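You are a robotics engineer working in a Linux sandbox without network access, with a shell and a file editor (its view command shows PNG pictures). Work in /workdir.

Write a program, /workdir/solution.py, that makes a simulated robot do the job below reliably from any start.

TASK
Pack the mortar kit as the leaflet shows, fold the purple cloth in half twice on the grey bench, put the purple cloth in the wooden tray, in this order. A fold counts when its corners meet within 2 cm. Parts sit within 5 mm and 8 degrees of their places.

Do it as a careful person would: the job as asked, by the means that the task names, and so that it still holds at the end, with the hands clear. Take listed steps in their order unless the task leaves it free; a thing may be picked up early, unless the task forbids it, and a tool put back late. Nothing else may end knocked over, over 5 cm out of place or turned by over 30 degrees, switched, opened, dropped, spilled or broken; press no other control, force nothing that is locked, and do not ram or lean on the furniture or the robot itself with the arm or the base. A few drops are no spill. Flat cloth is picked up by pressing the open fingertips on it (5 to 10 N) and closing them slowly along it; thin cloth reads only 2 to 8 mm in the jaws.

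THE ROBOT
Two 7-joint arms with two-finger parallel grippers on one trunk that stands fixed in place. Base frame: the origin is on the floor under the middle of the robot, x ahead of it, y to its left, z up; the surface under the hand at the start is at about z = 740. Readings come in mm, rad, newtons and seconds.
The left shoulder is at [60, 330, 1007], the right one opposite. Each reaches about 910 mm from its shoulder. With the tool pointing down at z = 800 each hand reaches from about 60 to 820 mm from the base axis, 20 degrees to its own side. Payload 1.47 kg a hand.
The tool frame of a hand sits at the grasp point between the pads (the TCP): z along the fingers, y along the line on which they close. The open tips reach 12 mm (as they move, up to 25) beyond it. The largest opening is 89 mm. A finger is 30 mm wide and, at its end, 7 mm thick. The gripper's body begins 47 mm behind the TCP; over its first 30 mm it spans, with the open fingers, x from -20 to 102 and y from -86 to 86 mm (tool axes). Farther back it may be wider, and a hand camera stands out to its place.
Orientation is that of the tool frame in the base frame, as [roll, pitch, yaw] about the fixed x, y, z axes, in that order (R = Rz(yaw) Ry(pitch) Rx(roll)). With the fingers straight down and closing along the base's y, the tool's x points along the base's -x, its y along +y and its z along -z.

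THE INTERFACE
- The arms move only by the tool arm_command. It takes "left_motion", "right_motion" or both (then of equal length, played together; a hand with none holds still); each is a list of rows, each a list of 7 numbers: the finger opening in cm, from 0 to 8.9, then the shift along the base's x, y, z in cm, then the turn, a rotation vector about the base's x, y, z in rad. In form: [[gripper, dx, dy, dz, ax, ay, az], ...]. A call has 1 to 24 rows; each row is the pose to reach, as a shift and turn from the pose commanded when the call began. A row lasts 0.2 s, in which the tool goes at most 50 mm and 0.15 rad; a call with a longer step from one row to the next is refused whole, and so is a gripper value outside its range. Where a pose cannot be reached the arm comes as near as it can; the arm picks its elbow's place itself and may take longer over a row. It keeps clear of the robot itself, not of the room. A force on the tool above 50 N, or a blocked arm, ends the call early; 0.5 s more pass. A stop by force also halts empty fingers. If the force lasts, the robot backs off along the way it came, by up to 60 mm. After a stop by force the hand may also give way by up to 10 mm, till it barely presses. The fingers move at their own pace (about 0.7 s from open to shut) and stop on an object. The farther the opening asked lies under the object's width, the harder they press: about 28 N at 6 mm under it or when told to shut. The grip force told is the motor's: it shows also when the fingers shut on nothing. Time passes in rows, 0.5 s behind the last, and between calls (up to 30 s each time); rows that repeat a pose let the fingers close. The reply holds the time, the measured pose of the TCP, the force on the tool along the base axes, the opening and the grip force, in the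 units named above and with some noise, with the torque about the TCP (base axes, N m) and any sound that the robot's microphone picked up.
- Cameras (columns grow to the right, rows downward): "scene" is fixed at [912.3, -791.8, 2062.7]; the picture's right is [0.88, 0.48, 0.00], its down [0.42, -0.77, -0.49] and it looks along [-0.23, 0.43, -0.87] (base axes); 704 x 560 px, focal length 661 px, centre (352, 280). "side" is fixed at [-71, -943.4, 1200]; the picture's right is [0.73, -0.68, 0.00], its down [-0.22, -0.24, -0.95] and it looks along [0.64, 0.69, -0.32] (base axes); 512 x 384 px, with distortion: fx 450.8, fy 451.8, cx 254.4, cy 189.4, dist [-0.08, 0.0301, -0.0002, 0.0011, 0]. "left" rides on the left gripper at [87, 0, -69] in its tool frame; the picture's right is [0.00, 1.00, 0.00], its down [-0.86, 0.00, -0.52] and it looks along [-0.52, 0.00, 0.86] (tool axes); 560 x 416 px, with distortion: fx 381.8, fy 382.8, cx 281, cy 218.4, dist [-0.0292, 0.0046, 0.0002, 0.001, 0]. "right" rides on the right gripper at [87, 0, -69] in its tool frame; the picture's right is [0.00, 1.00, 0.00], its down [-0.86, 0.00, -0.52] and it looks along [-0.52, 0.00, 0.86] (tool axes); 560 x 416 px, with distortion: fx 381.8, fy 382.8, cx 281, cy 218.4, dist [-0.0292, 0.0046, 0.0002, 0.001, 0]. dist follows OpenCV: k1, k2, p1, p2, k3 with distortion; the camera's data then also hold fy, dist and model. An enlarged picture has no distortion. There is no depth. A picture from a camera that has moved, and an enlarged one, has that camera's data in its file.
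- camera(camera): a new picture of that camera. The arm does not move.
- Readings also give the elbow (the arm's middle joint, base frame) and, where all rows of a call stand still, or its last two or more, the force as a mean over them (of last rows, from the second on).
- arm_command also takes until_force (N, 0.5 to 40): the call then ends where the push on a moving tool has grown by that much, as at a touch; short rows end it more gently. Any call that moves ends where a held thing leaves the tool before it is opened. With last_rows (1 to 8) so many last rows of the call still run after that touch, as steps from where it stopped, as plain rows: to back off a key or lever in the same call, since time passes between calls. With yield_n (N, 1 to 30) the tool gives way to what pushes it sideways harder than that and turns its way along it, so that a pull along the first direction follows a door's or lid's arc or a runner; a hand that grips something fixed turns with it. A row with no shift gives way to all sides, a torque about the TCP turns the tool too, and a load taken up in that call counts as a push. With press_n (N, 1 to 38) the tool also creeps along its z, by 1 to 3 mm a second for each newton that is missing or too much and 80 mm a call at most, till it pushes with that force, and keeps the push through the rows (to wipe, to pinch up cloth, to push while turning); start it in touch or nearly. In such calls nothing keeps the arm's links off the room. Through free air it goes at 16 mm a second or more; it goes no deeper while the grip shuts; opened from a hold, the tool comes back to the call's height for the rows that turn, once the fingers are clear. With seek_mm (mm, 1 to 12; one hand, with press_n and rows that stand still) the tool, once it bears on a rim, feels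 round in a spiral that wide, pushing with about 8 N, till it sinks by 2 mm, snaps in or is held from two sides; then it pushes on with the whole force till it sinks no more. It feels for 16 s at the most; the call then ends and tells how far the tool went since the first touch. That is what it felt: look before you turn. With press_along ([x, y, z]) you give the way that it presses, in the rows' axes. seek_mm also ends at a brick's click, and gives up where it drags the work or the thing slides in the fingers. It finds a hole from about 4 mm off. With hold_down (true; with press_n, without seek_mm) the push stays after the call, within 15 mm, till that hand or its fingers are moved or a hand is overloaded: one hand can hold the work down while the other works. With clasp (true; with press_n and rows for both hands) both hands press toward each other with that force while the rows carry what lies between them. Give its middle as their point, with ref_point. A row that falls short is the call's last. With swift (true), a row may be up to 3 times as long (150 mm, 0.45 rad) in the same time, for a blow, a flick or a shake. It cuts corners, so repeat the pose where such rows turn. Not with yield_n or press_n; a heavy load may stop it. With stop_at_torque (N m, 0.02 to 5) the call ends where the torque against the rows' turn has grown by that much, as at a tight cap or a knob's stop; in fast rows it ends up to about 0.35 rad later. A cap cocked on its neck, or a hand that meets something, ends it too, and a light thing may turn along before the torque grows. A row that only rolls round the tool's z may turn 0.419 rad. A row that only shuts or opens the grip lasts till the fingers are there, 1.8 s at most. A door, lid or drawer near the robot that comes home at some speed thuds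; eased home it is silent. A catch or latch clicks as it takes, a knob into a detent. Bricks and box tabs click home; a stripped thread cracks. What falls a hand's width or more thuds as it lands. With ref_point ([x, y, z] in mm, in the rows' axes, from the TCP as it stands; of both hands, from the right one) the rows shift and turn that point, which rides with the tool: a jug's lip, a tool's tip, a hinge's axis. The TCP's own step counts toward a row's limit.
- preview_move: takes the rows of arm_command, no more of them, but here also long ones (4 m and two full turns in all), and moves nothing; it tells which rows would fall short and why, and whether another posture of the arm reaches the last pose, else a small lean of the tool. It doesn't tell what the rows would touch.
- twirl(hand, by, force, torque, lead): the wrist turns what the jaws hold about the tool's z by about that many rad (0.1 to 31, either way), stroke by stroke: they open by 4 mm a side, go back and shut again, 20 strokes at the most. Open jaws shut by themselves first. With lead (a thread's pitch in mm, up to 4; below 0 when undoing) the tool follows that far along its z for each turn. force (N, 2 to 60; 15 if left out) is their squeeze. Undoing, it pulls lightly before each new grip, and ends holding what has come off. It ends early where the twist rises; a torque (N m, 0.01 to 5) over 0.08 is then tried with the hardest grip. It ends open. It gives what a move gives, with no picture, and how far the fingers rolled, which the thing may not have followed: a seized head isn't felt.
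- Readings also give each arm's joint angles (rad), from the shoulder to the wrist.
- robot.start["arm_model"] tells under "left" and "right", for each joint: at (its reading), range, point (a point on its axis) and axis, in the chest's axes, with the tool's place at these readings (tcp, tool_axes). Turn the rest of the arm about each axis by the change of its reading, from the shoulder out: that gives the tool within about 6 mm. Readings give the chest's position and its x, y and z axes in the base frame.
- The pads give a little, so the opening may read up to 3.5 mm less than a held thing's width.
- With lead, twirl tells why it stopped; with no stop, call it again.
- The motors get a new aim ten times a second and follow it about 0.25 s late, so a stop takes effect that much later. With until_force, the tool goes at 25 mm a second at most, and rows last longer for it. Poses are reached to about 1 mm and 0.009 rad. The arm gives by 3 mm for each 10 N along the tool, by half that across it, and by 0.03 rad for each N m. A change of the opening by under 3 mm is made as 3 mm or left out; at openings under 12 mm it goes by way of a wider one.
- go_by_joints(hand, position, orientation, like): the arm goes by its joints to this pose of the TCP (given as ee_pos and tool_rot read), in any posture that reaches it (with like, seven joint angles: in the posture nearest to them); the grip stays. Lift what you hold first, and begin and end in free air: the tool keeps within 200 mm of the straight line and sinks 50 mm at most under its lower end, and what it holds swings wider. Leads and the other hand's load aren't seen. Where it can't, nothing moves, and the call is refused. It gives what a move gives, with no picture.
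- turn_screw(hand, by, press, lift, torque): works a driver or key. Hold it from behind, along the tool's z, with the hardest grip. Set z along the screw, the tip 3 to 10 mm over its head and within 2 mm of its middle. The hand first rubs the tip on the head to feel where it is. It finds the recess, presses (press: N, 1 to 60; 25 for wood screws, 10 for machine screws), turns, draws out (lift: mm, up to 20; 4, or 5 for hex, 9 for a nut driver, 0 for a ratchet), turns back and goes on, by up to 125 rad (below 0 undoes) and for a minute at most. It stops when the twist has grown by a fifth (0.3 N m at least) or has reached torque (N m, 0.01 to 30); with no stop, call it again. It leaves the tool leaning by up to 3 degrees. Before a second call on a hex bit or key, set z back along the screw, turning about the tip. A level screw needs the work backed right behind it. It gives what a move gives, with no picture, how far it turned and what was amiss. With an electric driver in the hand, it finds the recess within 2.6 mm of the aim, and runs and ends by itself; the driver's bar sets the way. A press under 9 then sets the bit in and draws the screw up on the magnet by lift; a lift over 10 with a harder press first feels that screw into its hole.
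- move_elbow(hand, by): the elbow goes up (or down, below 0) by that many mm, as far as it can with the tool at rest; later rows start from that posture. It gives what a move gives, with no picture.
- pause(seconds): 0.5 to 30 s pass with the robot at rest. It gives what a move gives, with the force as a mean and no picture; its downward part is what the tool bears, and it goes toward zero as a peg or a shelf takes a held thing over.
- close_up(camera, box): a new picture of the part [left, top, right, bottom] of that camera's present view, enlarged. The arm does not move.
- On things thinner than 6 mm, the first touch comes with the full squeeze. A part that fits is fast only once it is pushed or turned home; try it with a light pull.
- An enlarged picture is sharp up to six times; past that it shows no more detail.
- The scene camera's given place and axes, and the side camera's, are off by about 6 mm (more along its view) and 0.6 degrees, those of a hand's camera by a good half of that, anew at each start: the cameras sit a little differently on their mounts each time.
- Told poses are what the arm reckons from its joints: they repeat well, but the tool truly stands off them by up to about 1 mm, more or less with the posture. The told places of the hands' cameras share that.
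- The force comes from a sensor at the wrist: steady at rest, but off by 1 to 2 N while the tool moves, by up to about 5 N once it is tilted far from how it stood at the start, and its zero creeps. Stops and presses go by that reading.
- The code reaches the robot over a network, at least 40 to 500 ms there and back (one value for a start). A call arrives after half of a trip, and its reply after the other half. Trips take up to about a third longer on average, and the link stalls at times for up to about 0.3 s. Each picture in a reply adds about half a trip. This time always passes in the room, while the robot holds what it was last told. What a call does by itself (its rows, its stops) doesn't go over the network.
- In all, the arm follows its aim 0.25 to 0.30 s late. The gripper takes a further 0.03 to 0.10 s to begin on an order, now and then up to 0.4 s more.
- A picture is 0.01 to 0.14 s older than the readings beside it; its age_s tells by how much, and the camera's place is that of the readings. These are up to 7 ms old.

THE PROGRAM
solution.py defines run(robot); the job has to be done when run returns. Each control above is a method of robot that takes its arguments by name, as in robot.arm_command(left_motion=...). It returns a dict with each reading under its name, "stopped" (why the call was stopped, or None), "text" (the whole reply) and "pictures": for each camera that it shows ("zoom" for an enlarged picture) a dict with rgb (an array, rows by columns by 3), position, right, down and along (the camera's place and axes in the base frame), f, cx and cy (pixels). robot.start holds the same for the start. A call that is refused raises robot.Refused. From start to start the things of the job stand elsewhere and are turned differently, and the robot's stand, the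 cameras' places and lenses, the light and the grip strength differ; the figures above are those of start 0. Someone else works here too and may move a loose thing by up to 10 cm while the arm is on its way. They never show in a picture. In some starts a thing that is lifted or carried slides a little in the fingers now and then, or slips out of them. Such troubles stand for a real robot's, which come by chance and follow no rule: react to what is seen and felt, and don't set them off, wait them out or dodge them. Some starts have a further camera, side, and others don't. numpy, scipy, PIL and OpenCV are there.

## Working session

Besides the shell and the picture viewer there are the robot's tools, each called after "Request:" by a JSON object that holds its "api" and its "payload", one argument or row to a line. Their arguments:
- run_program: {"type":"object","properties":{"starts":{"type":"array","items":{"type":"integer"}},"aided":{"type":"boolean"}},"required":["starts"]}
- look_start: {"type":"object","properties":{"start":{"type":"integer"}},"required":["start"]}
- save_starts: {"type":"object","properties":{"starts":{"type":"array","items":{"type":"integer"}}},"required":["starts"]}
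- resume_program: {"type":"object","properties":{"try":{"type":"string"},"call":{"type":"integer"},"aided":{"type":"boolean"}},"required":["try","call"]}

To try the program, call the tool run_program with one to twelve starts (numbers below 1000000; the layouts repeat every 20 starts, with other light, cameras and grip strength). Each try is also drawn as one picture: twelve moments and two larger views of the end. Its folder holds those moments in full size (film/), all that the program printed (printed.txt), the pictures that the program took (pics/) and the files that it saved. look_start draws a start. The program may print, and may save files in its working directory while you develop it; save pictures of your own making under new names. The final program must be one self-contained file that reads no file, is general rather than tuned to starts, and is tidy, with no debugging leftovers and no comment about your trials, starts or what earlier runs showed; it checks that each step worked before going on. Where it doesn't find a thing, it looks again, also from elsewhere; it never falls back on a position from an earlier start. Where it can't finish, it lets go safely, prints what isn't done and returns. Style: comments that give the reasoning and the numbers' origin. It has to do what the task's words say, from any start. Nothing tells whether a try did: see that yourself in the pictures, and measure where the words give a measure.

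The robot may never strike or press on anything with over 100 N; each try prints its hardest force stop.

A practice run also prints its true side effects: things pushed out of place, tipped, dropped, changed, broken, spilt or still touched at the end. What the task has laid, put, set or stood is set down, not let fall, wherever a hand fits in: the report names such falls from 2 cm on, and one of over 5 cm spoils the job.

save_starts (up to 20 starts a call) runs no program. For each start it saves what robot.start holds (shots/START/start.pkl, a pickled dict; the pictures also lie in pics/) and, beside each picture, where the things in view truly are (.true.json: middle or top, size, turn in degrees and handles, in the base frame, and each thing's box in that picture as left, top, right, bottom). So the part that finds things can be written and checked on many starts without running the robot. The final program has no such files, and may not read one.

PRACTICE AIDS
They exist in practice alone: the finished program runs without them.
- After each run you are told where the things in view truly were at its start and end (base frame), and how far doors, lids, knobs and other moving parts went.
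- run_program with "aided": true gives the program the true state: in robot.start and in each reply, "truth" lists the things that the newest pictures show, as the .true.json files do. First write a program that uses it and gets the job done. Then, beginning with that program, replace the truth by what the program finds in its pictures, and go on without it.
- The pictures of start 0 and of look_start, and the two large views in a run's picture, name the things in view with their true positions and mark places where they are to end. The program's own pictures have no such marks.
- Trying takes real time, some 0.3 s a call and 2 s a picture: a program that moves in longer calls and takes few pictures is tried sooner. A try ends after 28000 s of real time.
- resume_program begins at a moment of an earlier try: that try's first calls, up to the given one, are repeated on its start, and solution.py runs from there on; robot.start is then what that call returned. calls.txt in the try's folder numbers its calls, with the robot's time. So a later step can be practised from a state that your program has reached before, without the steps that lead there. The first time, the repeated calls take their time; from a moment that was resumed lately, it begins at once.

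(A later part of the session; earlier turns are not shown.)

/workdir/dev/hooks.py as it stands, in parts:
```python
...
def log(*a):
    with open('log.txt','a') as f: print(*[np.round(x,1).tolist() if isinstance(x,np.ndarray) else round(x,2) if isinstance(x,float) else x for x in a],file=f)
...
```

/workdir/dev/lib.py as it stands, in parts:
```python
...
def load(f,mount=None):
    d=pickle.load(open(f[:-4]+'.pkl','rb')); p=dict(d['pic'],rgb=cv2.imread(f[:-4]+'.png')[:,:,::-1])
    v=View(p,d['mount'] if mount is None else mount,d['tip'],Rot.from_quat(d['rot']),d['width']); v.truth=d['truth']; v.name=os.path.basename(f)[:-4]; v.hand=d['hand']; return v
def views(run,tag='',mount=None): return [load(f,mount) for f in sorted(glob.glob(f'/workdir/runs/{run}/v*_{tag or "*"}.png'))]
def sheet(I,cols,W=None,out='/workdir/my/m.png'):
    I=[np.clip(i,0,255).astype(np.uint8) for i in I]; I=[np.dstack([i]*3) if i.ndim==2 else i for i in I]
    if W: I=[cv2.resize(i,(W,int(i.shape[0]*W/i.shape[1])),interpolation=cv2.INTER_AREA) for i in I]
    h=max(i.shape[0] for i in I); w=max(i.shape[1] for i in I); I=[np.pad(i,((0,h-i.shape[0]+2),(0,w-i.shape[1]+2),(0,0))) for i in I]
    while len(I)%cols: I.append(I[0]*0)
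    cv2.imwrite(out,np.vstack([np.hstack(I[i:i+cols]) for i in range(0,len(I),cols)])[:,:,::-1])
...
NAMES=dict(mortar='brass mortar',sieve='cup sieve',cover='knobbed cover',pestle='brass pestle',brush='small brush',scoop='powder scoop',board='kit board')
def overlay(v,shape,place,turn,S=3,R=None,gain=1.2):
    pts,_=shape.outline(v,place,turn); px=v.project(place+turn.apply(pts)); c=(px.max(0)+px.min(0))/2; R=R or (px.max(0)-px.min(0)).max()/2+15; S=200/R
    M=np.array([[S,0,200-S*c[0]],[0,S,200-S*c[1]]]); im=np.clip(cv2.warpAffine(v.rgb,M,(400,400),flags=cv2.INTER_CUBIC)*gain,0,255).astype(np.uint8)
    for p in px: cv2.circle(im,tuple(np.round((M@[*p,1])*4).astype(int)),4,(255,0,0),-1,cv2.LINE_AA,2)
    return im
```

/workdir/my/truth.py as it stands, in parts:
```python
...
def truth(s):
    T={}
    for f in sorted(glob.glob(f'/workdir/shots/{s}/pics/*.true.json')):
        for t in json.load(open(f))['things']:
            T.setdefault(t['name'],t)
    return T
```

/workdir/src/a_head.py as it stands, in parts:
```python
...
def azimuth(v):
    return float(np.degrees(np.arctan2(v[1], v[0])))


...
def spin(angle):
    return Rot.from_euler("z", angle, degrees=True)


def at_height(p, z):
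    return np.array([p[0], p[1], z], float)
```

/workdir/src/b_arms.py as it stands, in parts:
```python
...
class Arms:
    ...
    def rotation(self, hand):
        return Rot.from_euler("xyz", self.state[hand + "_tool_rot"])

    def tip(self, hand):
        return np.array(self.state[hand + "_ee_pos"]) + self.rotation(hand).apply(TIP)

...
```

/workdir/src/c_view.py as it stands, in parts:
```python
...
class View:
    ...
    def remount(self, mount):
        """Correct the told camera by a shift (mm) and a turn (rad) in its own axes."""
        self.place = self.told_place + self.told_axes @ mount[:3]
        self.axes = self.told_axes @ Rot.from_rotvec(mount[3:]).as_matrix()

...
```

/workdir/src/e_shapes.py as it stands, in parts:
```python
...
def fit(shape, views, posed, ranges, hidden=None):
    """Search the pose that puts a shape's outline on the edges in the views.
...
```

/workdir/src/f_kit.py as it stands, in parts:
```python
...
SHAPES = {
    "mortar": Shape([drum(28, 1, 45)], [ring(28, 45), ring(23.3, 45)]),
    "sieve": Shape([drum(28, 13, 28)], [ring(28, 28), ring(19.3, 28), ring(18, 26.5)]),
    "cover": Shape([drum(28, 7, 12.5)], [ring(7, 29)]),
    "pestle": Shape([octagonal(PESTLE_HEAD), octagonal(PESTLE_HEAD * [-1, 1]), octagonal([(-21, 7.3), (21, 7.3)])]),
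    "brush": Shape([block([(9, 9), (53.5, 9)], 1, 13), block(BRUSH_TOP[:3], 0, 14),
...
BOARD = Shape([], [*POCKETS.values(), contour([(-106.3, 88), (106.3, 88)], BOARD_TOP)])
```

Request:
{"api": "run_program", "payload": {
  "starts": [22,23,24,25,26,27,28,29,30,31],
  "aided": true
}}

```text
start 22: the program ran to its end; ended at 196 s after 124 calls; force stops 0; side effects: none; picture: runs/031_start22/film.png
truly, at the start (base frame, mm): brass mortar middle [296.0, 172.0, 762.0], turned 19.0 degrees; cup sieve middle [429.0, 230.0, 754.0], turned 85.0 degrees; knobbed cover middle [347.0, -221.0, 754.0], turned 115.0 degrees; brass pestle middle [515.0, 376.0, 751.0], turned -141.0 degrees; small brush middle [414.0, 101.0, 747.0], turned 119.0 degrees; powder scoop middle [347.0, -5.0, 748.0], turned -15.0 degrees; purple cloth middle [588.0, -151.0, 741.0], its own corners [[432.0, -329.0, 741.0], [714.0, -343.0, 741.0], [738.0, 19.0, 741.0], [455.0, 33.0, 741.0]], 100% lying open; grey bench top [620.0, -150.0, 740.0], turned -90.0 degrees; wipe tray top [535.0, -525.0, 745.0], turned -110.0 degrees; wooden tray middle [535.0, -525.0, 755.0], turned -110.0 degrees; kit board middle [587.0, 178.0, 754.0], turned -90.0 degrees
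truly, at the end (base frame, mm): brass mortar middle [637.0, 244.0, 774.0], turned 18.0 degrees; cup sieve middle [636.0, 244.0, 797.0], turned 84.0 degrees; knobbed cover middle [637.0, 244.0, 818.0], turned 115.0 degrees; brass pestle middle [640.0, 141.0, 770.0], turned -89.0 degrees; small brush middle [578.0, 170.0, 770.0], turned -90.0 degrees; powder scoop middle [525.0, 157.0, 776.0], turned -90.0 degrees; purple cloth middle [588.0, -151.0, 741.0], its own corners [[432.0, -329.0, 741.0], [714.0, -343.0, 741.0], [738.0, 19.0, 741.0], [455.0, 33.0, 741.0]], 100% lying open; grey bench top [620.0, -150.0, 740.0], turned -90.0 degrees; wipe tray top [535.0, -525.0, 745.0], turned -110.0 degrees; kit board middle [587.0, 178.0, 754.0], turned -90.0 degrees; kit leaflet middle [826.0, 257.0, 873.0], turned -101.0 degrees; wooden tray middle [535.0, -525.0, 755.0], turned -110.0 degrees

start 23: the program ran to its end; ended at 197 s after 135 calls; force stops 0; side effects: none; picture: runs/031_start23/film.png
truly, at the start (base frame, mm): brass mortar middle [375.0, 322.0, 762.0], turned 92.0 degrees; cup sieve middle [344.0, 179.0, 754.0], turned 82.0 degrees; knobbed cover middle [440.0, 198.0, 754.0], turned 95.0 degrees; brass pestle middle [414.0, 492.0, 751.0], turned 23.0 degrees; small brush middle [299.0, 288.0, 747.0], turned -96.0 degrees; powder scoop middle [352.0, -54.0, 748.0], turned 166.0 degrees; purple cloth middle [565.0, -69.0, 741.0], its own corners [[406.0, -246.0, 741.0], [689.0, -263.0, 741.0], [717.0, 99.0, 741.0], [434.0, 117.0, 741.0]], 100% lying open; grey bench top [620.0, -50.0, 740.0], turned -90.0 degrees; wipe tray top [592.0, -436.0, 745.0], turned -105.0 degrees; kit board middle [587.0, 278.0, 754.0], turned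 -90.0 degrees; wooden tray middle [592.0, -436.0, 755.0], turned -105.0 degrees
truly, at the end (base frame, mm): brass mortar middle [636.0, 344.0, 774.0], turned 92.0 degrees; cup sieve middle [637.0, 344.0, 797.0], turned 104.0 degrees; knobbed cover middle [637.0, 344.0, 818.0], turned 98.0 degrees; brass pestle middle [640.0, 240.0, 770.0], turned -90.0 degrees; small brush middle [578.0, 269.0, 770.0], turned -90.0 degrees; powder scoop middle [525.0, 259.0, 771.0], turned -90.0 degrees; purple cloth middle [565.0, -69.0, 741.0], its own corners [[406.0, -246.0, 741.0], [689.0, -263.0, 741.0], [717.0, 99.0, 741.0], [434.0, 117.0, 741.0]], 100% lying open; grey bench top [620.0, -50.0, 740.0], turned -90.0 degrees; wipe tray top [592.0, -436.0, 745.0], turned -105.0 degrees; kit board middle [587.0, 278.0, 754.0], turned -90.0 degrees; kit leaflet middle [813.0, 338.0, 873.0], turned -90.0 degrees; wooden tray middle [592.0, -436.0, 755.0], turned -105.0 degrees

start 24: the program ran to its end; ended at 256 s after 137 calls; force stops 0; side effects: none; picture: runs/031_start24/film.png
truly, at the start (base frame, mm): brass mortar middle [533.0, 458.0, 762.0], turned 109.0 degrees; cup sieve middle [337.0, 235.0, 754.0], turned -91.0 degrees; knobbed cover middle [378.0, 126.0, 754.0], turned -105.0 degrees; brass pestle middle [368.0, 399.0, 751.0], turned 16.0 degrees; small brush middle [279.0, 122.0, 747.0], turned 77.0 degrees; powder scoop middle [337.0, -7.0, 748.0], turned 92.0 degrees; purple cloth middle [531.0, -132.0, 741.0], its own corners [[360.0, -297.0, 741.0], [640.0, -334.0, 741.0], [694.0, 25.0, 741.0], [413.0, 62.0, 741.0]], 100% lying open; grey bench top [570.0, -100.0, 740.0], turned -90.0 degrees; wipe tray top [475.0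, -450.0, 745.0], turned -80.0 degrees; kit board middle [537.0, 228.0, 754.0], turned -90.0 degrees; kit leaflet middle [798.0, 248.0, 873.0], turned -86.0 degrees
truly, at the end (base frame, mm): brass mortar middle [587.0, 294.0, 774.0], turned 109.0 degrees; cup sieve middle [587.0, 293.0, 797.0], turned -91.0 degrees; knobbed cover middle [586.0, 294.0, 818.0], turned -105.0 degrees; brass pestle middle [590.0, 190.0, 770.0], turned -90.0 degrees; small brush middle [528.0, 218.0, 770.0], turned -90.0 degrees; powder scoop middle [475.0, 207.0, 776.0], turned -90.0 degrees; purple cloth middle [531.0, -132.0, 741.0], its own corners [[360.0, -297.0, 741.0], [640.0, -334.0, 741.0], [694.0, 25.0, 741.0], [413.0, 62.0, 741.0]], 100% lying open; grey bench top [570.0, -100.0, 740.0], turned -90.0 degrees; wipe tray top [475.0, -450.0, 745.0], turned -80.0 degrees; kit board middle [537.0, 228.0, 754.0], turned -90.0 degrees; kit leaflet middle [798.0, 248.0, 873.0], turned -86.0 degrees; wooden tray middle [475.0, -450.0, 755.0], turned -80.0 degrees

start 25: the program ran to its end; ended at 189 s after 146 calls; force stops 0; side effects: none; picture: runs/031_start25/film.png
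truly, at the start (base frame, mm): brass mortar middle [502.0, 554.0, 762.0], turned 138.0 degrees; cup sieve middle [370.0, 390.0, 754.0], turned 82.0 degrees; knobbed cover middle [381.0, 518.0, 754.0], turned -54.0 degrees; brass pestle middle [275.0, 330.0, 751.0], turned -92.0 degrees; small brush middle [412.0, 248.0, 747.0], turned -106.0 degrees; powder scoop middle [337.0, 135.0, 748.0], turned 90.0 degrees; purple cloth middle [591.0, 18.0, 741.0], its own corners [[435.0, -160.0, 741.0], [718.0, -174.0, 741.0], [741.0, 189.0, 741.0], [458.0, 202.0, 741.0]], 100% lying open; grey bench top [620.0, 0.0, 740.0], turned -90.0 degrees; wipe tray top [550.0, -375.0, 745.0], turned -71.0 degrees; kit board middle [587.0, 328.0, 754.0], turned -90.0 degrees; wooden tray middle [550.0, -375.0, 755.0], turned -71.0 degrees
truly, at the end (base frame, mm): brass mortar middle [637.0, 394.0, 774.0], turned 138.0 degrees; cup sieve middle [428.0, 346.0, 754.0], turned 79.0 degrees; knobbed cover middle [636.0, 394.0, 804.0], turned -45.0 degrees; brass pestle middle [638.0, 289.0, 770.0], turned -90.0 degrees; small brush middle [578.0, 320.0, 770.0], turned -91.0 degrees; powder scoop middle [525.0, 308.0, 776.0], turned -90.0 degrees; purple cloth middle [591.0, 18.0, 741.0], its own corners [[435.0, -160.0, 741.0], [718.0, -174.0, 741.0], [741.0, 189.0, 741.0], [458.0, 202.0, 741.0]], 100% lying open; grey bench top [620.0, 0.0, 740.0], turned -90.0 degrees; wipe tray top [550.0, -375.0, 745.0], turned -71.0 degrees; kit board middle [587.0, 328.0, 754.0], turned -90.0 degrees; kit leaflet middle [804.0, 410.0, 873.0], turned -85.0 degrees; wooden tray middle [550.0, -375.0, 755.0], turned -71.0 degrees

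start 26: the program ran to its end; ended at 207 s after 115 calls; force stops 0; side effects: none; picture: runs/031_start26/film.png
truly, at the start (base frame, mm): brass mortar middle [443.0, 528.0, 762.0], turned 106.0 degrees; cup sieve middle [362.0, 335.0, 754.0], turned 52.0 degrees; knobbed cover middle [365.0, 215.0, 754.0], turned 81.0 degrees; brass pestle middle [261.0, 411.0, 751.0], turned 87.0 degrees; small brush middle [271.0, 239.0, 747.0], turned -108.0 degrees; powder scoop middle [305.0, 0.0, 748.0], turned 89.0 degrees; purple cloth middle [527.0, -30.0, 741.0], its own corners [[366.0, -204.0, 741.0], [648.0, -226.0, 741.0], [682.0, 136.0, 741.0], [399.0, 158.0, 741.0]], 100% lying open; grey bench top [570.0, 0.0, 740.0], turned -90.0 degrees; wipe tray top [541.0, -392.0, 745.0], turned -88.0 degrees; kit board middle [537.0, 328.0, 754.0], turned -90.0 degrees; kit leaflet middle [786.0, 254.0, 873.0], turned -93.0 degrees; wooden tray middle [541.0, -392.0, 755.0], turned -88.0 degrees
truly, at the end (base frame, mm): brass mortar middle [586.0, 394.0, 774.0], turned 106.0 degrees; cup sieve middle [586.0, 394.0, 797.0], turned 57.0 degrees; knobbed cover middle [586.0, 393.0, 818.0], turned 81.0 degrees; brass pestle middle [588.0, 289.0, 770.0], turned -91.0 degrees; small brush middle [528.0, 318.0, 770.0], turned -90.0 degrees; powder scoop middle [474.0, 310.0, 771.0], turned -90.0 degrees; purple cloth middle [527.0, -30.0, 741.0], its own corners [[366.0, -204.0, 741.0], [648.0, -226.0, 741.0], [682.0, 136.0, 741.0], [399.0, 158.0, 741.0]], 100% lying open; grey bench top [570.0, 0.0, 740.0], turned -90.0 degrees; wipe tray top [541.0, -392.0, 745.0], turned -88.0 degrees; kit board middle [537.0, 328.0, 754.0], turned -90.0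 degrees; kit leaflet middle [786.0, 254.0, 873.0], turned -93.0 degrees; wooden tray middle [541.0, -392.0, 755.0], turned -88.0 degrees

start 27: the program ran to its end; ended at 169 s after 114 calls; force stops 0; side effects: none; picture: runs/031_start27/film.png
truly, at the start (base frame, mm): brass mortar middle [309.0, 228.0, 762.0], turned 92.0 degrees; cup sieve middle [442.0, 260.0, 754.0], turned 84.0 degrees; knobbed cover middle [431.0, 102.0, 754.0], turned -87.0 degrees; brass pestle middle [436.0, 386.0, 751.0], turned 132.0 degrees; small brush middle [330.0, 129.0, 747.0], turned 37.0 degrees; powder scoop middle [330.0, -78.0, 748.0], turned 135.0 degrees; purple cloth middle [565.0, -119.0, 741.0], its own corners [[407.0, -295.0, 741.0], [689.0, -313.0, 741.0], [717.0, 50.0, 741.0], [434.0, 67.0, 741.0]], 100% lying open; grey bench top [620.0, -100.0, 740.0], turned -90.0 degrees; wipe tray top [501.0, -491.0, 745.0], turned -64.0 degrees; kit board middle [587.0, 228.0, 754.0], turned -90.0 degrees; wooden tray middle [501.0, -491.0, 755.0], turned -64.0 degrees; kit leaflet middle [836.0, 179.0, 873.0], turned -87.0 degrees
truly, at the end (base frame, mm): brass mortar middle [637.0, 294.0, 774.0], turned 92.0 degrees; cup sieve middle [636.0, 294.0, 797.0], turned 9.0 degrees; knobbed cover middle [636.0, 294.0, 818.0], turned -87.0 degrees; brass pestle middle [640.0, 190.0, 770.0], turned -90.0 degrees; small brush middle [578.0, 218.0, 770.0], turned -90.0 degrees; powder scoop middle [524.0, 210.0, 771.0], turned -90.0 degrees; purple cloth middle [565.0, -119.0, 741.0], its own corners [[407.0, -295.0, 741.0], [689.0, -313.0, 741.0], [717.0, 50.0, 741.0], [434.0, 67.0, 741.0]], 100% lying open; grey bench top [620.0, -100.0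, 740.0], turned -90.0 degrees; wipe tray top [501.0, -491.0, 745.0], turned -64.0 degrees; kit board middle [587.0, 228.0, 754.0], turned -90.0 degrees; kit leaflet middle [836.0, 179.0, 873.0], turned -87.0 degrees; wooden tray middle [501.0, -491.0, 755.0], turned -64.0 degrees

start 28: the program ran to its end; ended at 187 s after 116 calls; force stops 0; side effects: none; picture: runs/031_start28/film.png
truly, at the start (base frame, mm): brass mortar middle [469.0, 489.0, 762.0], turned 50.0 degrees; cup sieve middle [410.0, 322.0, 754.0], turned 80.0 degrees; knobbed cover middle [425.0, 239.0, 754.0], turned 88.0 degrees; brass pestle middle [389.0, 463.0, 751.0], turned -92.0 degrees; small brush middle [337.0, 242.0, 747.0], turned 85.0 degrees; powder scoop middle [335.0, 117.0, 748.0], turned -145.0 degrees; purple cloth middle [578.0, -1.0, 741.0], its own corners [[412.0, -170.0, 741.0], [693.0, -201.0, 741.0], [738.0, 160.0, 741.0], [456.0, 190.0, 741.0]], 100% lying open; grey bench top [620.0, 0.0, 740.0], turned -90.0 degrees; wipe tray top [612.0, -380.0, 745.0], turned -97.0 degrees; kit board middle [587.0, 328.0, 754.0], turned -90.0 degrees; kit leaflet middle [845.0, 398.0, 873.0], turned -91.0 degrees; wooden tray middle [612.0, -380.0, 755.0], turned -97.0 degrees
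truly, at the end (base frame, mm): brass mortar middle [638.0, 393.0, 774.0], turned 53.0 degrees; cup sieve middle [637.0, 392.0, 797.0], turned 80.0 degrees; knobbed cover middle [637.0, 393.0, 818.0], turned 88.0 degrees; brass pestle middle [639.0, 290.0, 770.0], turned -90.0 degrees; small brush middle [579.0, 318.0, 770.0], turned -90.0 degrees; powder scoop middle [524.0, 309.0, 771.0], turned -90.0 degrees; purple cloth middle [578.0, -1.0, 741.0], its own corners [[412.0, -170.0, 741.0], [693.0, -201.0, 741.0], [738.0, 160.0, 741.0], [456.0, 190.0, 741.0]], 100% lying open; grey bench top [620.0, 0.0, 740.0], turned -90.0 degrees; wipe tray top [612.0, -380.0, 745.0], turned -97.0 degrees; kit board middle [587.0, 327.0, 754.0], turned -90.0 degrees; kit leaflet middle [845.0, 398.0, 873.0], turned -91.0 degrees; wooden tray middle [612.0, -380.0, 755.0], turned -97.0 degrees

start 29: the program ran to its end; ended at 195 s after 113 calls; force stops 0; side effects: none; picture: runs/031_start29/film.png
truly, at the start (base frame, mm): brass mortar middle [372.0, 303.0, 762.0], turned 136.0 degrees; cup sieve middle [449.0, 218.0, 754.0], turned 92.0 degrees; knobbed cover middle [430.0, 101.0, 754.0], turned 107.0 degrees; brass pestle middle [331.0, 64.0, 751.0], turned -134.0 degrees; small brush middle [325.0, 182.0, 747.0], turned -137.0 degrees; powder scoop middle [343.0, -82.0, 748.0], turned -172.0 degrees; purple cloth middle [566.0, -169.0, 741.0], its own corners [[407.0, -345.0, 741.0], [689.0, -363.0, 741.0], [717.0, 0.0, 741.0], [434.0, 17.0, 741.0]], 100% lying open; grey bench top [620.0, -150.0, 740.0], turned -90.0 degrees; wipe tray top [432.0, -495.0, 745.0], turned -95.0 degrees; wooden tray middle [432.0, -495.0, 755.0], turned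 -95.0 degrees; kit board middle [587.0, 178.0, 754.0], turned -90.0 degrees
truly, at the end (base frame, mm): brass mortar middle [637.0, 243.0, 774.0], turned 136.0 degrees; cup sieve middle [637.0, 244.0, 797.0], turned 17.0 degrees; knobbed cover middle [637.0, 244.0, 818.0], turned 107.0 degrees; brass pestle middle [640.0, 140.0, 770.0], turned -90.0 degrees; small brush middle [579.0, 168.0, 770.0], turned -90.0 degrees; powder scoop middle [525.0, 158.0, 771.0], turned -90.0 degrees; purple cloth middle [566.0, -169.0, 741.0], its own corners [[407.0, -345.0, 741.0], [689.0, -363.0, 741.0], [717.0, 0.0, 741.0], [434.0, 17.0, 741.0]], 100% lying open; grey bench top [620.0, -150.0, 740.0], turned -90.0 degrees; wipe tray top [432.0, -495.0, 745.0], turned -95.0 degrees; kit board middle [587.0, 178.0, 754.0], turned -90.0 degrees; kit leaflet middle [829.0, 237.0, 873.0], turned -88.0 degrees; wooden tray middle [432.0, -495.0, 755.0], turned -95.0 degrees

start 30: the program ran to its end; ended at 169 s after 115 calls; force stops 0; side effects: none; picture: runs/031_start30/film.png
truly, at the start (base frame, mm): brass mortar middle [491.0, 503.0, 762.0], turned 29.0 degrees; cup sieve middle [357.0, 312.0, 754.0], turned -93.0 degrees; knobbed cover middle [399.0, 228.0, 754.0], turned 104.0 degrees; brass pestle middle [344.0, 501.0, 751.0], turned -179.0 degrees; small brush middle [277.0, 216.0, 747.0], turned -86.0 degrees; powder scoop middle [311.0, 83.0, 748.0], turned 82.0 degrees; purple cloth middle [524.0, -45.0, 741.0], its own corners [[366.0, -222.0, 741.0], [649.0, -238.0, 741.0], [675.0, 124.0, 741.0], [393.0, 140.0, 741.0]], 100% lying open; grey bench top [570.0, -50.0, 740.0], turned -90.0 degrees; wipe tray top [448.0, -407.0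, 745.0], turned -102.0 degrees; kit board middle [537.0, 278.0, 754.0], turned -90.0 degrees; kit leaflet middle [803.0, 294.0, 873.0], turned -95.0 degrees; wooden tray middle [448.0, -407.0, 755.0], turned -102.0 degrees
truly, at the end (base frame, mm): brass mortar middle [586.0, 344.0, 774.0], turned 29.0 degrees; cup sieve middle [375.0, 364.0, 754.0], turned -94.0 degrees; knobbed cover middle [587.0, 343.0, 804.0], turned 104.0 degrees; brass pestle middle [589.0, 241.0, 770.0], turned -90.0 degrees; small brush middle [528.0, 268.0, 770.0], turned -89.0 degrees; powder scoop middle [475.0, 260.0, 771.0], turned -90.0 degrees; purple cloth middle [524.0, -45.0, 741.0], its own corners [[366.0, -222.0, 741.0], [649.0, -238.0, 741.0], [675.0, 124.0, 741.0], [393.0, 140.0, 741.0]], 100% lying open; grey bench top [570.0, -50.0, 740.0], turned -90.0 degrees; wipe tray top [448.0, -407.0, 745.0], turned -102.0 degrees; kit board middle [537.0, 278.0, 754.0], turned -90.0 degrees; kit leaflet middle [803.0, 294.0, 873.0], turned -95.0 degrees; wooden tray middle [448.0, -407.0, 755.0], turned -102.0 degrees

start 31: the program ran to its end; ended at 179 s after 125 calls; force stops 0; side effects: none; picture: runs/031_start31/film.png
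truly, at the start (base frame, mm): brass mortar middle [505.0, 438.0, 762.0], turned -14.0 degrees; cup sieve middle [451.0, 249.0, 754.0], turned 93.0 degrees; knobbed cover middle [494.0, 169.0, 754.0], turned 78.0 degrees; brass pestle middle [390.0, 366.0, 751.0], turned 113.0 degrees; small brush middle [383.0, 151.0, 747.0], turned -135.0 degrees; powder scoop middle [375.0, -72.0, 748.0], turned -90.0 degrees; purple cloth middle [626.0, -127.0, 741.0], its own corners [[454.0, -291.0, 741.0], [735.0, -329.0, 741.0], [789.0, 30.0, 741.0], [508.0, 68.0, 741.0]], 100% lying open; grey bench top [670.0, -100.0, 740.0], turned -90.0 degrees; wipe tray top [521.0, -460.0, 745.0], turned -89.0 degrees; kit board middle [637.0, 228.0, 754.0], turned -90.0 degrees
truly, at the end (base frame, mm): brass mortar middle [686.0, 293.0, 774.0], turned -14.0 degrees; cup sieve middle [687.0, 294.0, 797.0], turned 94.0 degrees; knobbed cover middle [687.0, 294.0, 818.0], turned 76.0 degrees; brass pestle middle [690.0, 188.0, 770.0], turned -91.0 degrees; small brush middle [628.0, 218.0, 770.0], turned -90.0 degrees; powder scoop middle [574.0, 207.0, 776.0], turned -90.0 degrees; purple cloth middle [626.0, -127.0, 741.0], its own corners [[454.0, -291.0, 741.0], [735.0, -329.0, 741.0], [789.0, 30.0, 741.0], [508.0, 68.0, 741.0]], 100% lying open; grey bench top [670.0, -100.0, 740.0], turned -90.0 degrees; wipe tray top [521.0, -460.0, 745.0], turned -89.0 degrees; kit board middle [637.0, 227.0, 754.0], turned -90.0 degrees; kit leaflet middle [862.0, 275.0, 873.0], turned -84.0 degrees; wooden tray middle [521.0, -460.0, 755.0], turned -89.0 degrees
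```

```bash
cd /workdir; cat > /tmp/a.py <<'E'
import re,glob,numpy as np
for f in sorted(glob.glob('runs/031_*/log.txt')):
    L=open(f).read().split('\n'); print('==',f[5:16],[l.split('] ')[-1] for l in L if l.startswith('cal')], min(float(l.split()[2]) for l in L if l.startswith('clear')))
    R={}
    for l in L:
        if l.startswith(('MOVED','LOST','STOP')): print('  ',l[:200])
        m=re.match(r'  (\w+) (\w+) rel (\[.*?\]) (\[.*?\]) yaw (\S+) tilt (\S+) (\[.*?\]) w (\S+)',l)
        if m:
            rel=np.array(eval(m[3])); r=(round(np.hypot(*rel[:2]),1),rel[2],int(m[6]),float(m[8]))
            if m[1]=='grip': R=[]
            R.append((m[1],r))
            if m[1]=='down':
                a=np.array([x[1] for x in R]); 
                if (np.ptp(a,axis=0)>[2,2.5,2,1]).any(): print('  ',m[2],[(n,*map(float,r)) for n,r in R])
E
python3 /tmp/a.py
```

```text
== 031_start22 ['775 0.14', '762 0.09'] 13.0
   LOST mortar {'name': 'brass mortar', 'centre': [330.0, 84.0, 762.0], 'size': [56.0, 56.0, 45.0], 'yaw': 18.0, 'tilt': 0, 'foot_top_z': [740.0, 785.0]}
== 031_start23 ['768 0.09', '445 0.11'] 12.06
   STOP 74.6 stopped in row 3 (left hand): the held thing left the tool; the commanded pose is now the measured o ('left', [343.0, 179.0, 791.0], [344.0, 178.0, 791.0, -90.0], [0.4, -0.2, 0.1, 2.8, 0.0, 
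   LOST sieve {'name': 'cup sieve', 'centre': [349.0, 178.0, 754.0], 'size': [56.0, 56.0, 28.0], 'yaw': 78.0, 'tilt': 0, 'foot_top_z': [740.0, 768.0]}
   STOP 107.5 stopped in row 3 (left hand): the held thing left the tool; the commanded pose is now the measured o ('left', [440.0, 198.0, 794.0], [440.0, 198.0, 793.0, -90.0], [0.3, 0.0, 0.1, 2.5, -0.0,
   LOST cover {'name': 'knobbed cover', 'centre': [440.0, 198.0, 754.0], 'size': [56.0, 56.0, 29.0], 'yaw': 98.0, 'tilt': 0, 'foot_top_z': [740.0, 769.0]}
== 031_start24 ['442 0.11', '485 0.15'] 32.5
   STOP 147.6 stopped in row 5 (left hand): the held thing left the tool; the commanded pose is now the measured o ('left', [381.0, 345.0, 785.0], [590.0, 188.0, 782.0, -90.0], [0.3, -0.2, -0.3, 2.8, -0.
   LOST pestle {'name': 'brass pestle', 'centre': [375.0, 368.0, 751.0], 'size': [110.0, 22.0, 22.0], 'yaw': -2.0, 'tilt': 0, 'foot_top_z': [740.0, 762.0]}
   STOP 187.5 stopped in row 4 (left hand): the held thing left the tool; the commanded pose is now the measured o ('left', [302.0, 158.0, 784.0], [527.0, 191.0, 782.0, 90.0], [0.6, -0.3, 0.0, 2.8, 0.0, 
   LOST brush {'name': 'small brush', 'centre': [294.0, 126.0, 747.0], 'size': [108.0, 42.0, 14.0], 'yaw': 91.0, 'tilt': 0, 'foot_top_z': [740.0, 754.0]}
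== 031_start25 ['683 0.12', '571 0.11'] 33.16
   STOP 70.6 stopped in row 1 (left hand): the held thing left the tool; the commanded pose is now the measured o ('left', [374.0, 386.0, 791.0], [635.0, 393.0, 819.0, -90.0], [0.1, -0.2, -0.3, 2.8, -0.1
   LOST sieve {'name': 'cup sieve', 'centre': [365.0, 390.0, 754.0], 'size': [56.0, 56.0, 28.0], 'yaw': 77.0, 'tilt': 0, 'foot_top_z': [740.0, 768.0]}
   STOP 80.5 stopped in row 6 (left hand): the held thing left the tool; the commanded pose is now the measured o ('left', [493.0, 356.0, 804.0], [637.0, 393.0, 819.0, -90.0], [0.2, 0.1, -0.2, 2.4, 0.0, 
   LOST sieve {'name': 'cup sieve', 'centre': [428.0, 346.0, 754.0], 'size': [56.0, 56.0, 28.0], 'yaw': 79.0, 'tilt': 0, 'foot_top_z': [740.0, 768.0]}
   LOST cover {'name': 'knobbed cover', 'centre': [340.0, 595.0, 754.0], 'size': [56.0, 56.0, 29.0], 'yaw': -45.0, 'tilt': 0, 'foot_top_z': [740.0, 769.0]}
   STOP 162.9 stopped in row 4 (left hand): the held thing left the tool; the commanded pose is now the measured o ('left', [352.0, 146.0, 784.0], [525.0, 324.0, 782.0, 90.0], [0.4, -0.1, 0.2, 2.7, 0.0, 
   LOST scoop {'name': 'powder scoop', 'centre': [340.0, 142.0, 748.0], 'size': [100.0, 30.0, 17.0], 'yaw': 96.0, 'tilt': 0, 'foot_top_z': [740.0, 757.0]}
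== 031_start26 ['548 0.11', '300 0.1'] 30.0
   brush [('grip', 24.6, 1.0, 0.0, 18.9), ('lift', 24.9, 1.2, 0.0, 18.9), ('over', 22.8, 1.1, 0.0, 18.9), ('down', 24.0, 1.0, 0.0, 18.9)]
   scoop [('grip', 15.0, 3.0, 0.0, 30.1), ('lift', 14.6, 2.7, 0.0, 30.1), ('over', 15.6, -0.1, 3.0, 30.1), ('down', 15.3, 0.1, 3.0, 30.1)]
== 031_start27 ['656 0.19', '531 0.17'] 22.14
== 031_start28 ['874 0.08', '399 0.13'] 12.34
   scoop [('grip', 15.6, 3.0, 0.0, 30.0), ('lift', 15.3, 2.2, 0.0, 30.0), ('over', 16.1, 0.2, 3.0, 30.0), ('down', 16.0, -0.1, 3.0, 30.0)]
== 031_start29 ['569 0.15', '648 0.09'] 16.41
== 031_start30 ['556 0.15', '330 0.12'] 11.5
   MOVED sieve [357.0, 312.0, 740.0] {'name': 'cup sieve', 'centre': [373.0, 360.0, 754.0], 'size': [56.0, 56.0, 28.0], 'yaw': -94.0, 'tilt': 1, 'foot_top_z': [740.0, 769.0]}
   MOVED sieve [373.0, 360.0, 740.0] {'name': 'cup sieve', 'centre': [375.0, 364.0, 754.0], 'size': [56.0, 56.0, 28.0], 'yaw': -94.0, 'tilt': 0, 'foot_top_z': [740.0, 768.0]}
   STOP 123.2 stopped in row 5 (left hand): the held thing left the tool; the commanded pose is now the measured o ('left', [381.0, 259.0, 785.0], [527.0, 243.0, 782.0, -90.0], [0.4, -0.2, -0.2, 2.7, -0.
   LOST brush {'name': 'small brush', 'centre': [327.0, 242.0, 747.0], 'size': [108.0, 42.0, 14.0], 'yaw': -84.0, 'tilt': 0, 'foot_top_z': [740.0, 754.0]}
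== 031_start31 ['600 0.13', '606 0.15'] 13.5
   LOST cover {'name': 'knobbed cover', 'centre': [497.0, 224.0, 754.0], 'size': [56.0, 56.0, 29.0], 'yaw': 76.0, 'tilt': 0, 'foot_top_z': [740.0, 769.0]}
```

```bash
cd /workdir
for s in 22 24 25 26 27 31; do grep -E "^board|scoop" runs/031_start$s/log.txt | grep -v lift| sed 's/F \[.*//' | cut -c1-130; tail -1 runs/031_start$s/log.txt; done
```

```text
board [0.4, -0.4, 0.1] 0.62
scoop [-1.3, 0.6, 0.3] 0.53
  grip scoop rel [16.5, -4.6, 1.8] [347.0, -5.0, 748.0] yaw -15.0 tilt 0 [740.0, 757.0] w 30.1 
  over scoop rel [-0.1, -17.2, 1.9] [525.0, 157.0, 785.0] yaw -90.0 tilt 0 [777.0, 794.0] w 30.1 
  down scoop rel [-0.1, -17.6, 2.4] [525.0, 157.0, 777.0] yaw -90.0 tilt 0 [768.0, 785.0] w 30.1 
  left scoop rel [-0.0, -18.6, -47.6] [525.0, 157.0, 776.0] yaw -90.0 tilt 0 [768.0, 785.0] w 41.6 
  seat [525.1, 160.1, 740.0]
board [0.0, -2.3, -0.1] 0.62
scoop [-0.8, -1.8, 0.3] 0.56
  grip scoop rel [0.1, 17.1, 3.0] [337.0, -7.0, 749.0] yaw 92.0 tilt 0 [740.0, 757.0] w 29.9 
  over scoop rel [0.2, -16.8, 2.6] [475.0, 207.0, 784.0] yaw -90.0 tilt 1 [775.0, 793.0] w 29.9 
  down scoop rel [0.2, -16.5, 3.0] [475.0, 207.0, 777.0] yaw -90.0 tilt 0 [768.0, 785.0] w 29.9 
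  left scoop rel [0.6, -16.4, -48.3] [475.0, 207.0, 776.0] yaw -90.0 tilt 0 [768.0, 785.0] w 41.6 
  seat [474.7, 208.2, 740.0]
board [-0.1, -1.2, 0.0] 0.62
scoop [0.3, -0.8, 0.4] 0.57
  grip scoop rel [0.1, 16.0, 3.3] [337.0, 135.0, 749.0] yaw 90.0 tilt 0 [740.0, 757.0] w 30.0 
  over scoop rel [-11.9, -3.7, -35.9] [340.0, 142.0, 748.0] yaw 96.0 tilt 0 [740.0, 757.0] w 19.5 
LOST scoop {'name': 'powder scoop', 'centre': [340.0, 142.0, 748.0], 'size': [100.0, 30.0, 17.0], 'yaw': 96.0, 'tilt': 0, 'foot_to
{'name': 'powder scoop', 'centre': [340.0, 142.0, 748.0], 'size': [100.0, 30.0, 17.0], 'yaw': 96.0, 'tilt': 0, 'foot_top_z': [740.
scoop [-0.1, -0.8, 0.3] 0.57
  grip scoop rel [-1.8, 16.5, 2.4] [340.0, 142.0, 748.0] yaw 96.0 tilt 0 [740.0, 757.0] w 30.0 
  over scoop rel [0.3, -17.3, 2.6] [524.0, 308.0, 784.0] yaw -90.0 tilt 0 [776.0, 793.0] w 30.0 
  down scoop rel [0.5, -16.4, 2.5] [525.0, 308.0, 776.0] yaw -90.0 tilt 0 [768.0, 785.0] w 30.0 
  left scoop rel [0.7, -16.3, -47.6] [525.0, 308.0, 776.0] yaw -90.0 tilt 0 [768.0, 785.0] w 41.6 
  seat [524.6, 309.3, 740.0]
board [0.5, -0.1, 0.2] 0.6
scoop [0.3, 0.3, 0.4] 0.56
  grip scoop rel [-0.7, 15.0, 3.0] [305.0, 0.0, 749.0] yaw 89.0 tilt 0 [740.0, 757.0] w 30.1 
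  over scoop rel [-0.9, -15.6, -0.1] [474.0, 310.0, 782.0] yaw -90.0 tilt 3 [770.0, 793.0] w 30.1 
  down scoop rel [0.4, -15.3, 0.1] [475.0, 310.0, 774.0] yaw -90.0 tilt 3 [763.0, 785.0] w 30.1 
  left scoop rel [-0.3, -15.3, -53.4] [474.0, 310.0, 771.0] yaw -90.0 tilt 0 [763.0, 780.0] w 41.6 
  seat [475.2, 310.3, 740.0]
board [0.0, -0.8, 0.0] 0.62
scoop [0.0, 0.0, 0.1] 0.55
  grip scoop rel [-10.5, 10.2, 1.8] [330.0, -78.0, 748.0] yaw 135.0 tilt 0 [740.0, 757.0] w 30.0 
  over scoop rel [0.3, -14.6, 2.2] [525.0, 210.0, 784.0] yaw -90.0 tilt 0 [775.0, 792.0] w 30.0 
  down scoop rel [0.1, -14.6, 2.8] [524.0, 210.0, 772.0] yaw -90.0 tilt 0 [763.0, 780.0] w 30.0 
  left scoop rel [-0.1, -14.8, -48.2] [524.0, 210.0, 771.0] yaw -90.0 tilt 0 [763.0, 780.0] w 42.4 
  seat [524.7, 209.7, 740.0]
board [0.1, -2.2, 0.1] 0.61
scoop [-0.6, 0.9, 0.4] 0.52
  grip scoop rel [0.4, -15.8, 2.8] [374.0, -72.0, 749.0] yaw -89.0 tilt 0 [740.0, 757.0] w 30.0 
  over scoop rel [-0.5, -15.8, 2.5] [573.0, 207.0, 785.0] yaw -90.0 tilt 0 [776.0, 794.0] w 30.0 
  down scoop rel [0.6, -15.8, 2.9] [574.0, 207.0, 777.0] yaw -90.0 tilt 0 [768.0, 785.0] w 30.0 
  left scoop rel [0.8, -15.8, -47.8] [574.0, 207.0, 776.0] yaw -90.0 tilt 0 [768.0, 785.0] w 41.6 
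  seat [574.8, 208.3, 740.0]
```

```bash
cd /workdir; cat > /tmp/a.py <<'E'
exec(open('/workdir/dev/lib.py').read())
I=[]
for s in (22,24,26,31):
    r=f'031_start{s}'; vb=views(r,'board')[0]; m=pickle.load(open(f'runs/{r}/{vb.name}.pkl','rb'))['mount']; B=at_height(vb.truth['kit board']['centre'],740)
    print(s,m[:3],np.degrees(m[3:]))
    posed=lambda q:(B+[q[0],q[1],0],spin(-90+q[2]*.6))
    S=views(r,'sl',m)
    for V in [[v] for v in S]+[S,[vb]]:
        q,sc=fit(BOARD,V,posed,[5,5,2]); print('  ',len(V),q,round(sc,2),end='')
    p4=lambda q:(B+[q[0],q[1]-q[3]*.5,q[3]],spin(-90+q[2]*.6))
    q,sc=fit(BOARD,[vb],p4,[3,3,0,4]); print('\n   z',p4(q)[0]-B,sc)
    q,sc=fit(BOARD,S,p4,[3,3,0,4]); print('   zS',p4(q)[0]-B,sc)
    if s in(24,31): I.append(cv2.resize(overlay(vb,BOARD,B,spin(-90),R=90,gain=2),(800,800)))
sheet(I,2)
E
python3 /tmp/a.py
```

```text
22 [-0.36  1.33 -2.38] [-0.01  0.09  0.14]
   1 [-1.16  0.28 -0.34] 0.0   1 [-0.09 -0.47  0.28] 0.6   1 [0.28 0.09 0.09] 0.65   1 [ 0.38 -0.97  0.28] 0.0   1 [-0.47  0.97  0.38] 0.61   5 [-0.09  0.    0.19] 0.6   1 [ 0.38 -0.38  0.09] 0.62
   z [ 0.47 -0.67  0.77] 0.6304465859115016
   zS [ 0.    0.   -0.75] 0.6027237816950453
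24 [-1.77  2.72  6.09] [-0.06 -0.3  -0.03]
   1 [ 0.   -1.44 -0.19] 0.0   1 [ 0.   -2.69 -0.09] 0.6   1 [ 0.78 -2.03 -0.19] 0.63   1 [-5. -5. -2.] 0.0   1 [ 0.28 -1.91  0.19] 0.63   5 [ 0.38 -2.22  0.  ] 0.61   1 [ 0.   -2.31 -0.09] 0.62
   z [ 0.   -2.3  -0.28] 0.6235868147989336
   zS [ 0.28 -2.01 -0.68] 0.6112916920365473
26 [ 2.66 -1.43 -6.5 ] [-0.26 -0.14  0.19]
   1 [0.28 0.38 0.38] 0.61   1 [ 0.19 -1.53  0.19] 0.56   1 [0.19 0.   0.28] 0.61   1 [-5. -5. -2.] 0.0   1 [0.38 0.28 0.34] 0.6   5 [0.28 0.09 0.38] 0.59   1 [ 0.47 -0.09  0.19] 0.6
   z [ 0.56 -0.19  0.56] 0.597079466651838
   zS [ 0.38  0.19 -0.19] 0.5883287721248409
31 [-1.61  1.56 -2.65] [-0.17 -0.04  0.17]
   1 [ 0.28 -1.06  0.56] 0.0   1 [-0.09 -2.78  0.19] 0.54   1 [ 0.19 -1.81  0.09] 0.62   1 [-5. -5. -2.] 0.0   1 [ 0.28 -0.97  0.28] 0.58   5 [ 0.09 -1.72  0.19] 0.55   1 [ 0.09 -2.12  0.09] 0.61
   z [ 0.19 -2.2   0.09] 0.6069599685669401
   zS [ 0.28 -1.64 -0.66] 0.5567735319888895
```

View /workdir/my/m.png

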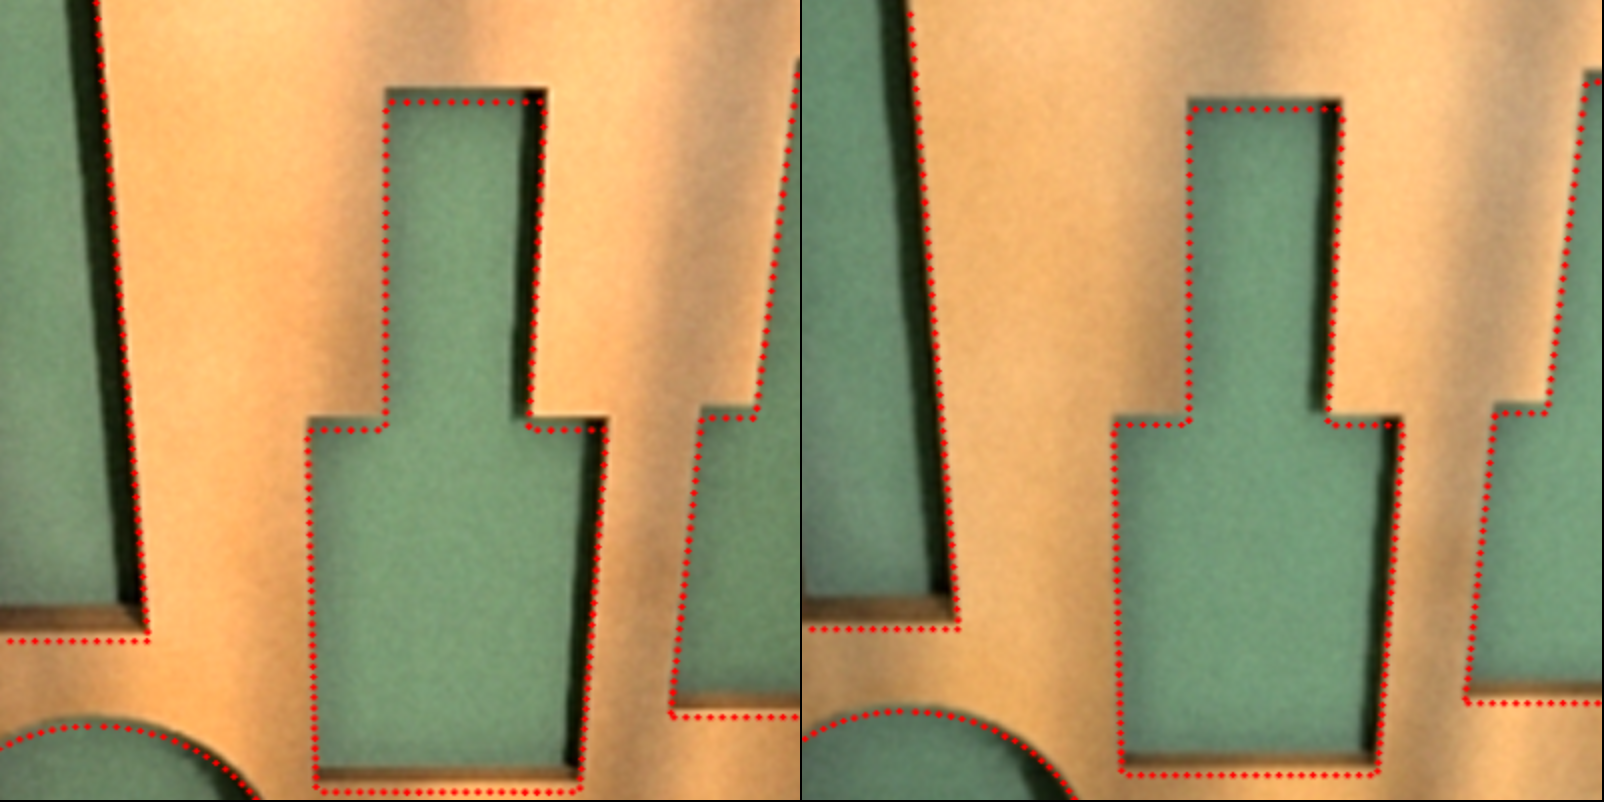

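```bash
cd /workdir; cat > /tmp/a.py <<'E'
exec(open('/workdir/dev/lib.py').read())
for s in (24,31):
    r=f'031_start{s}'; A=views(r); m=pickle.load(open(f'runs/{r}/{A[-1].name}.pkl','rb'))['mount']
    for v in A:
        tag=v.name.split('_')[1]
        if v.hand!='left': continue
        v.remount(m); o=[]
        for n in ([tag.split('-')[0]] if '-' in tag else ['mortar','cover','brush'])+['board']:
            t=v.truth.get(NAMES[n]); 
            if not t or t['tilt']>1: continue
            c=at_height(t['centre'],t['foot_top_z'][0])
            q,sc=fit(SHAPES.get(n,BOARD),[v],lambda q:(c+[q[0],q[1],0],spin(t['yaw'])),[3,3])
            if sc>0.4: o.append(f'{n[:3]} {q[0]:.1f} {q[1]:.1f}')
        if tag.endswith(('hover','grip','down','sl','board')): print(s,tag,v.tip.round(),round(azimuth(v.rotation.apply([1,0,0]))),o)
E
python3 /tmp/a.py
```

```text
24 sl [ 500.  330. 1030.] -90 ['mor 0.8 -1.0']
24 sl [ 480.   59. 1030.] -90 ['mor 1.2 1.3', 'cov -0.6 -0.3', 'bru -0.1 -1.4', 'boa 0.0 -2.7']
24 sl [ 560.  150. 1031.] 0 ['cov -0.5 -0.8', 'bru 1.2 -0.6', 'boa 0.8 -2.1']
24 sl [ 480.    0. 1030.] 90 []
24 sl [ 480.  379. 1030.] 90 ['mor 0.8 -0.9', 'cov -0.8 -2.7', 'bru -1.1 -2.0', 'boa 0.3 -1.8']
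24 board [537. 188. 910.] -90 ['mor 0.2 -1.1', 'boa 0.0 -2.3']
24 mortar-hover [533. 468. 830.] -90 ['mor 0.3 -1.4']
24 mortar-grip [533. 457. 759.] -90 ['mor 0.0 -2.0']
24 mortar-down [587. 293. 771.] -90 ['mor -0.9 -2.5']
24 sieve-hover [336. 244. 813.] -90 ['sie -0.8 -1.5']
24 sieve-grip [336. 233. 753.] -90 ['sie -0.7 -1.8']
24 sieve-down [586. 291. 796.] -90 ['sie -1.1 -1.6']
24 cover-hover [378. 136. 814.] -90 ['cov -1.2 -0.8']
24 cover-grip [376. 125. 755.] -90 ['cov -1.0 -0.8']
24 cover-down [586. 291. 819.] -90 ['cov -0.6 -2.5']
24 pestle-hover [359. 397. 807.] 16 ['pes 0.8 -1.5']
24 pestle-grip [369. 398. 746.] 16 []
24 pestle-hover [365. 369. 807.] -2 ['pes 0.4 -1.1']
24 pestle-grip [375. 367. 746.] -2 []
24 pestle-down [589. 188. 767.] -90 []
24 brush-hover [281. 132. 799.] -103 ['bru -1.0 -1.1']
24 brush-grip [284. 147. 746.] -103 ['bru -1.1 -1.3']
24 brush-hover [294. 136. 799.] -89 ['bru -1.3 -1.2']
24 brush-grip [292. 151. 746.] -90 ['bru -0.8 -1.8']
24 brush-down [528. 191. 769.] 90 ['bru 1.0 -0.5', 'boa 1.1 -0.9']
24 scoop-hover [336.   3. 802.] -88 ['sco -0.7 -1.8']
24 scoop-grip [337. -24. 746.] -88 ['sco -1.1 -2.1']
24 scoop-down [475. 224. 774.] 90 ['sco 0.8 0.7']
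31 sl [ 500.  330. 1030.] -90 ['mor -0.2 -1.1']
31 sl [ 480.   61. 1030.] -90 ['mor 0.3 -1.4', 'cov 0.0 -1.0', 'bru 0.4 -1.6', 'boa 0.0 -2.9']
31 sl [ 561.  151. 1031.] 0 ['mor 0.1 -1.3', 'cov -0.8 -0.8', 'bru -0.5 -1.7', 'boa 0.2 -1.9']
31 sl [ 479.   -0. 1030.] 90 []
31 sl [ 480.  380. 1030.] 90 ['mor -0.1 -0.4', 'cov -0.1 -1.5', 'bru 0.6 -1.2', 'boa 0.2 -0.8']
31 board [638. 188. 910.] -90 ['mor -1.2 -2.2', 'cov -0.5 -0.8', 'boa 0.2 -2.2']
31 mortar-hover [505. 448. 830.] -90 ['mor -0.4 -1.1']
31 mortar-grip [505. 437. 759.] -90 ['mor -0.4 -1.5']
31 mortar-down [687. 293. 771.] -90 ['mor -0.4 -0.6']
31 sieve-hover [450. 259. 813.] -90 ['sie -0.8 -0.6']
31 sieve-grip [449. 248. 753.] -90 ['sie 0.1 -0.5']
31 sieve-down [685. 292. 796.] -90 ['sie -0.3 -0.4']
31 cover-hover [494. 179. 814.] -90 ['cov -0.9 -0.5']
31 cover-grip [493. 168. 755.] -90 []
31 cover-hover [497. 234. 815.] -90 ['cov -0.6 -1.2']
31 cover-grip [497. 223. 755.] -90 ['cov -0.6 -1.0']
31 cover-down [688. 293. 819.] -90 ['cov -0.3 -1.4', 'boa 0.0 -0.7']
31 pestle-hover [385. 375. 807.] -67 ['pes -0.2 -0.8']
31 pestle-grip [390. 365. 746.] -67 ['pes -0.6 -1.2']
31 pestle-down [690. 188. 768.] 90 ['pes 0.2 0.9']
31 brush-hover [375. 144. 799.] 45 ['bru 0.7 -0.3']
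31 brush-grip [365. 133. 746.] 45 ['bru 0.7 -0.2']
31 brush-down [628. 192. 769.] 90 ['bru -0.2 0.4', 'boa 0.2 0.8']
31 scoop-hover [375. -62. 802.] -90 ['sco -0.7 0.7']
31 scoop-grip [374. -56. 746.] -89 []
31 scoop-down [573. 223. 774.] -90 ['sco -0.8 0.1']
```

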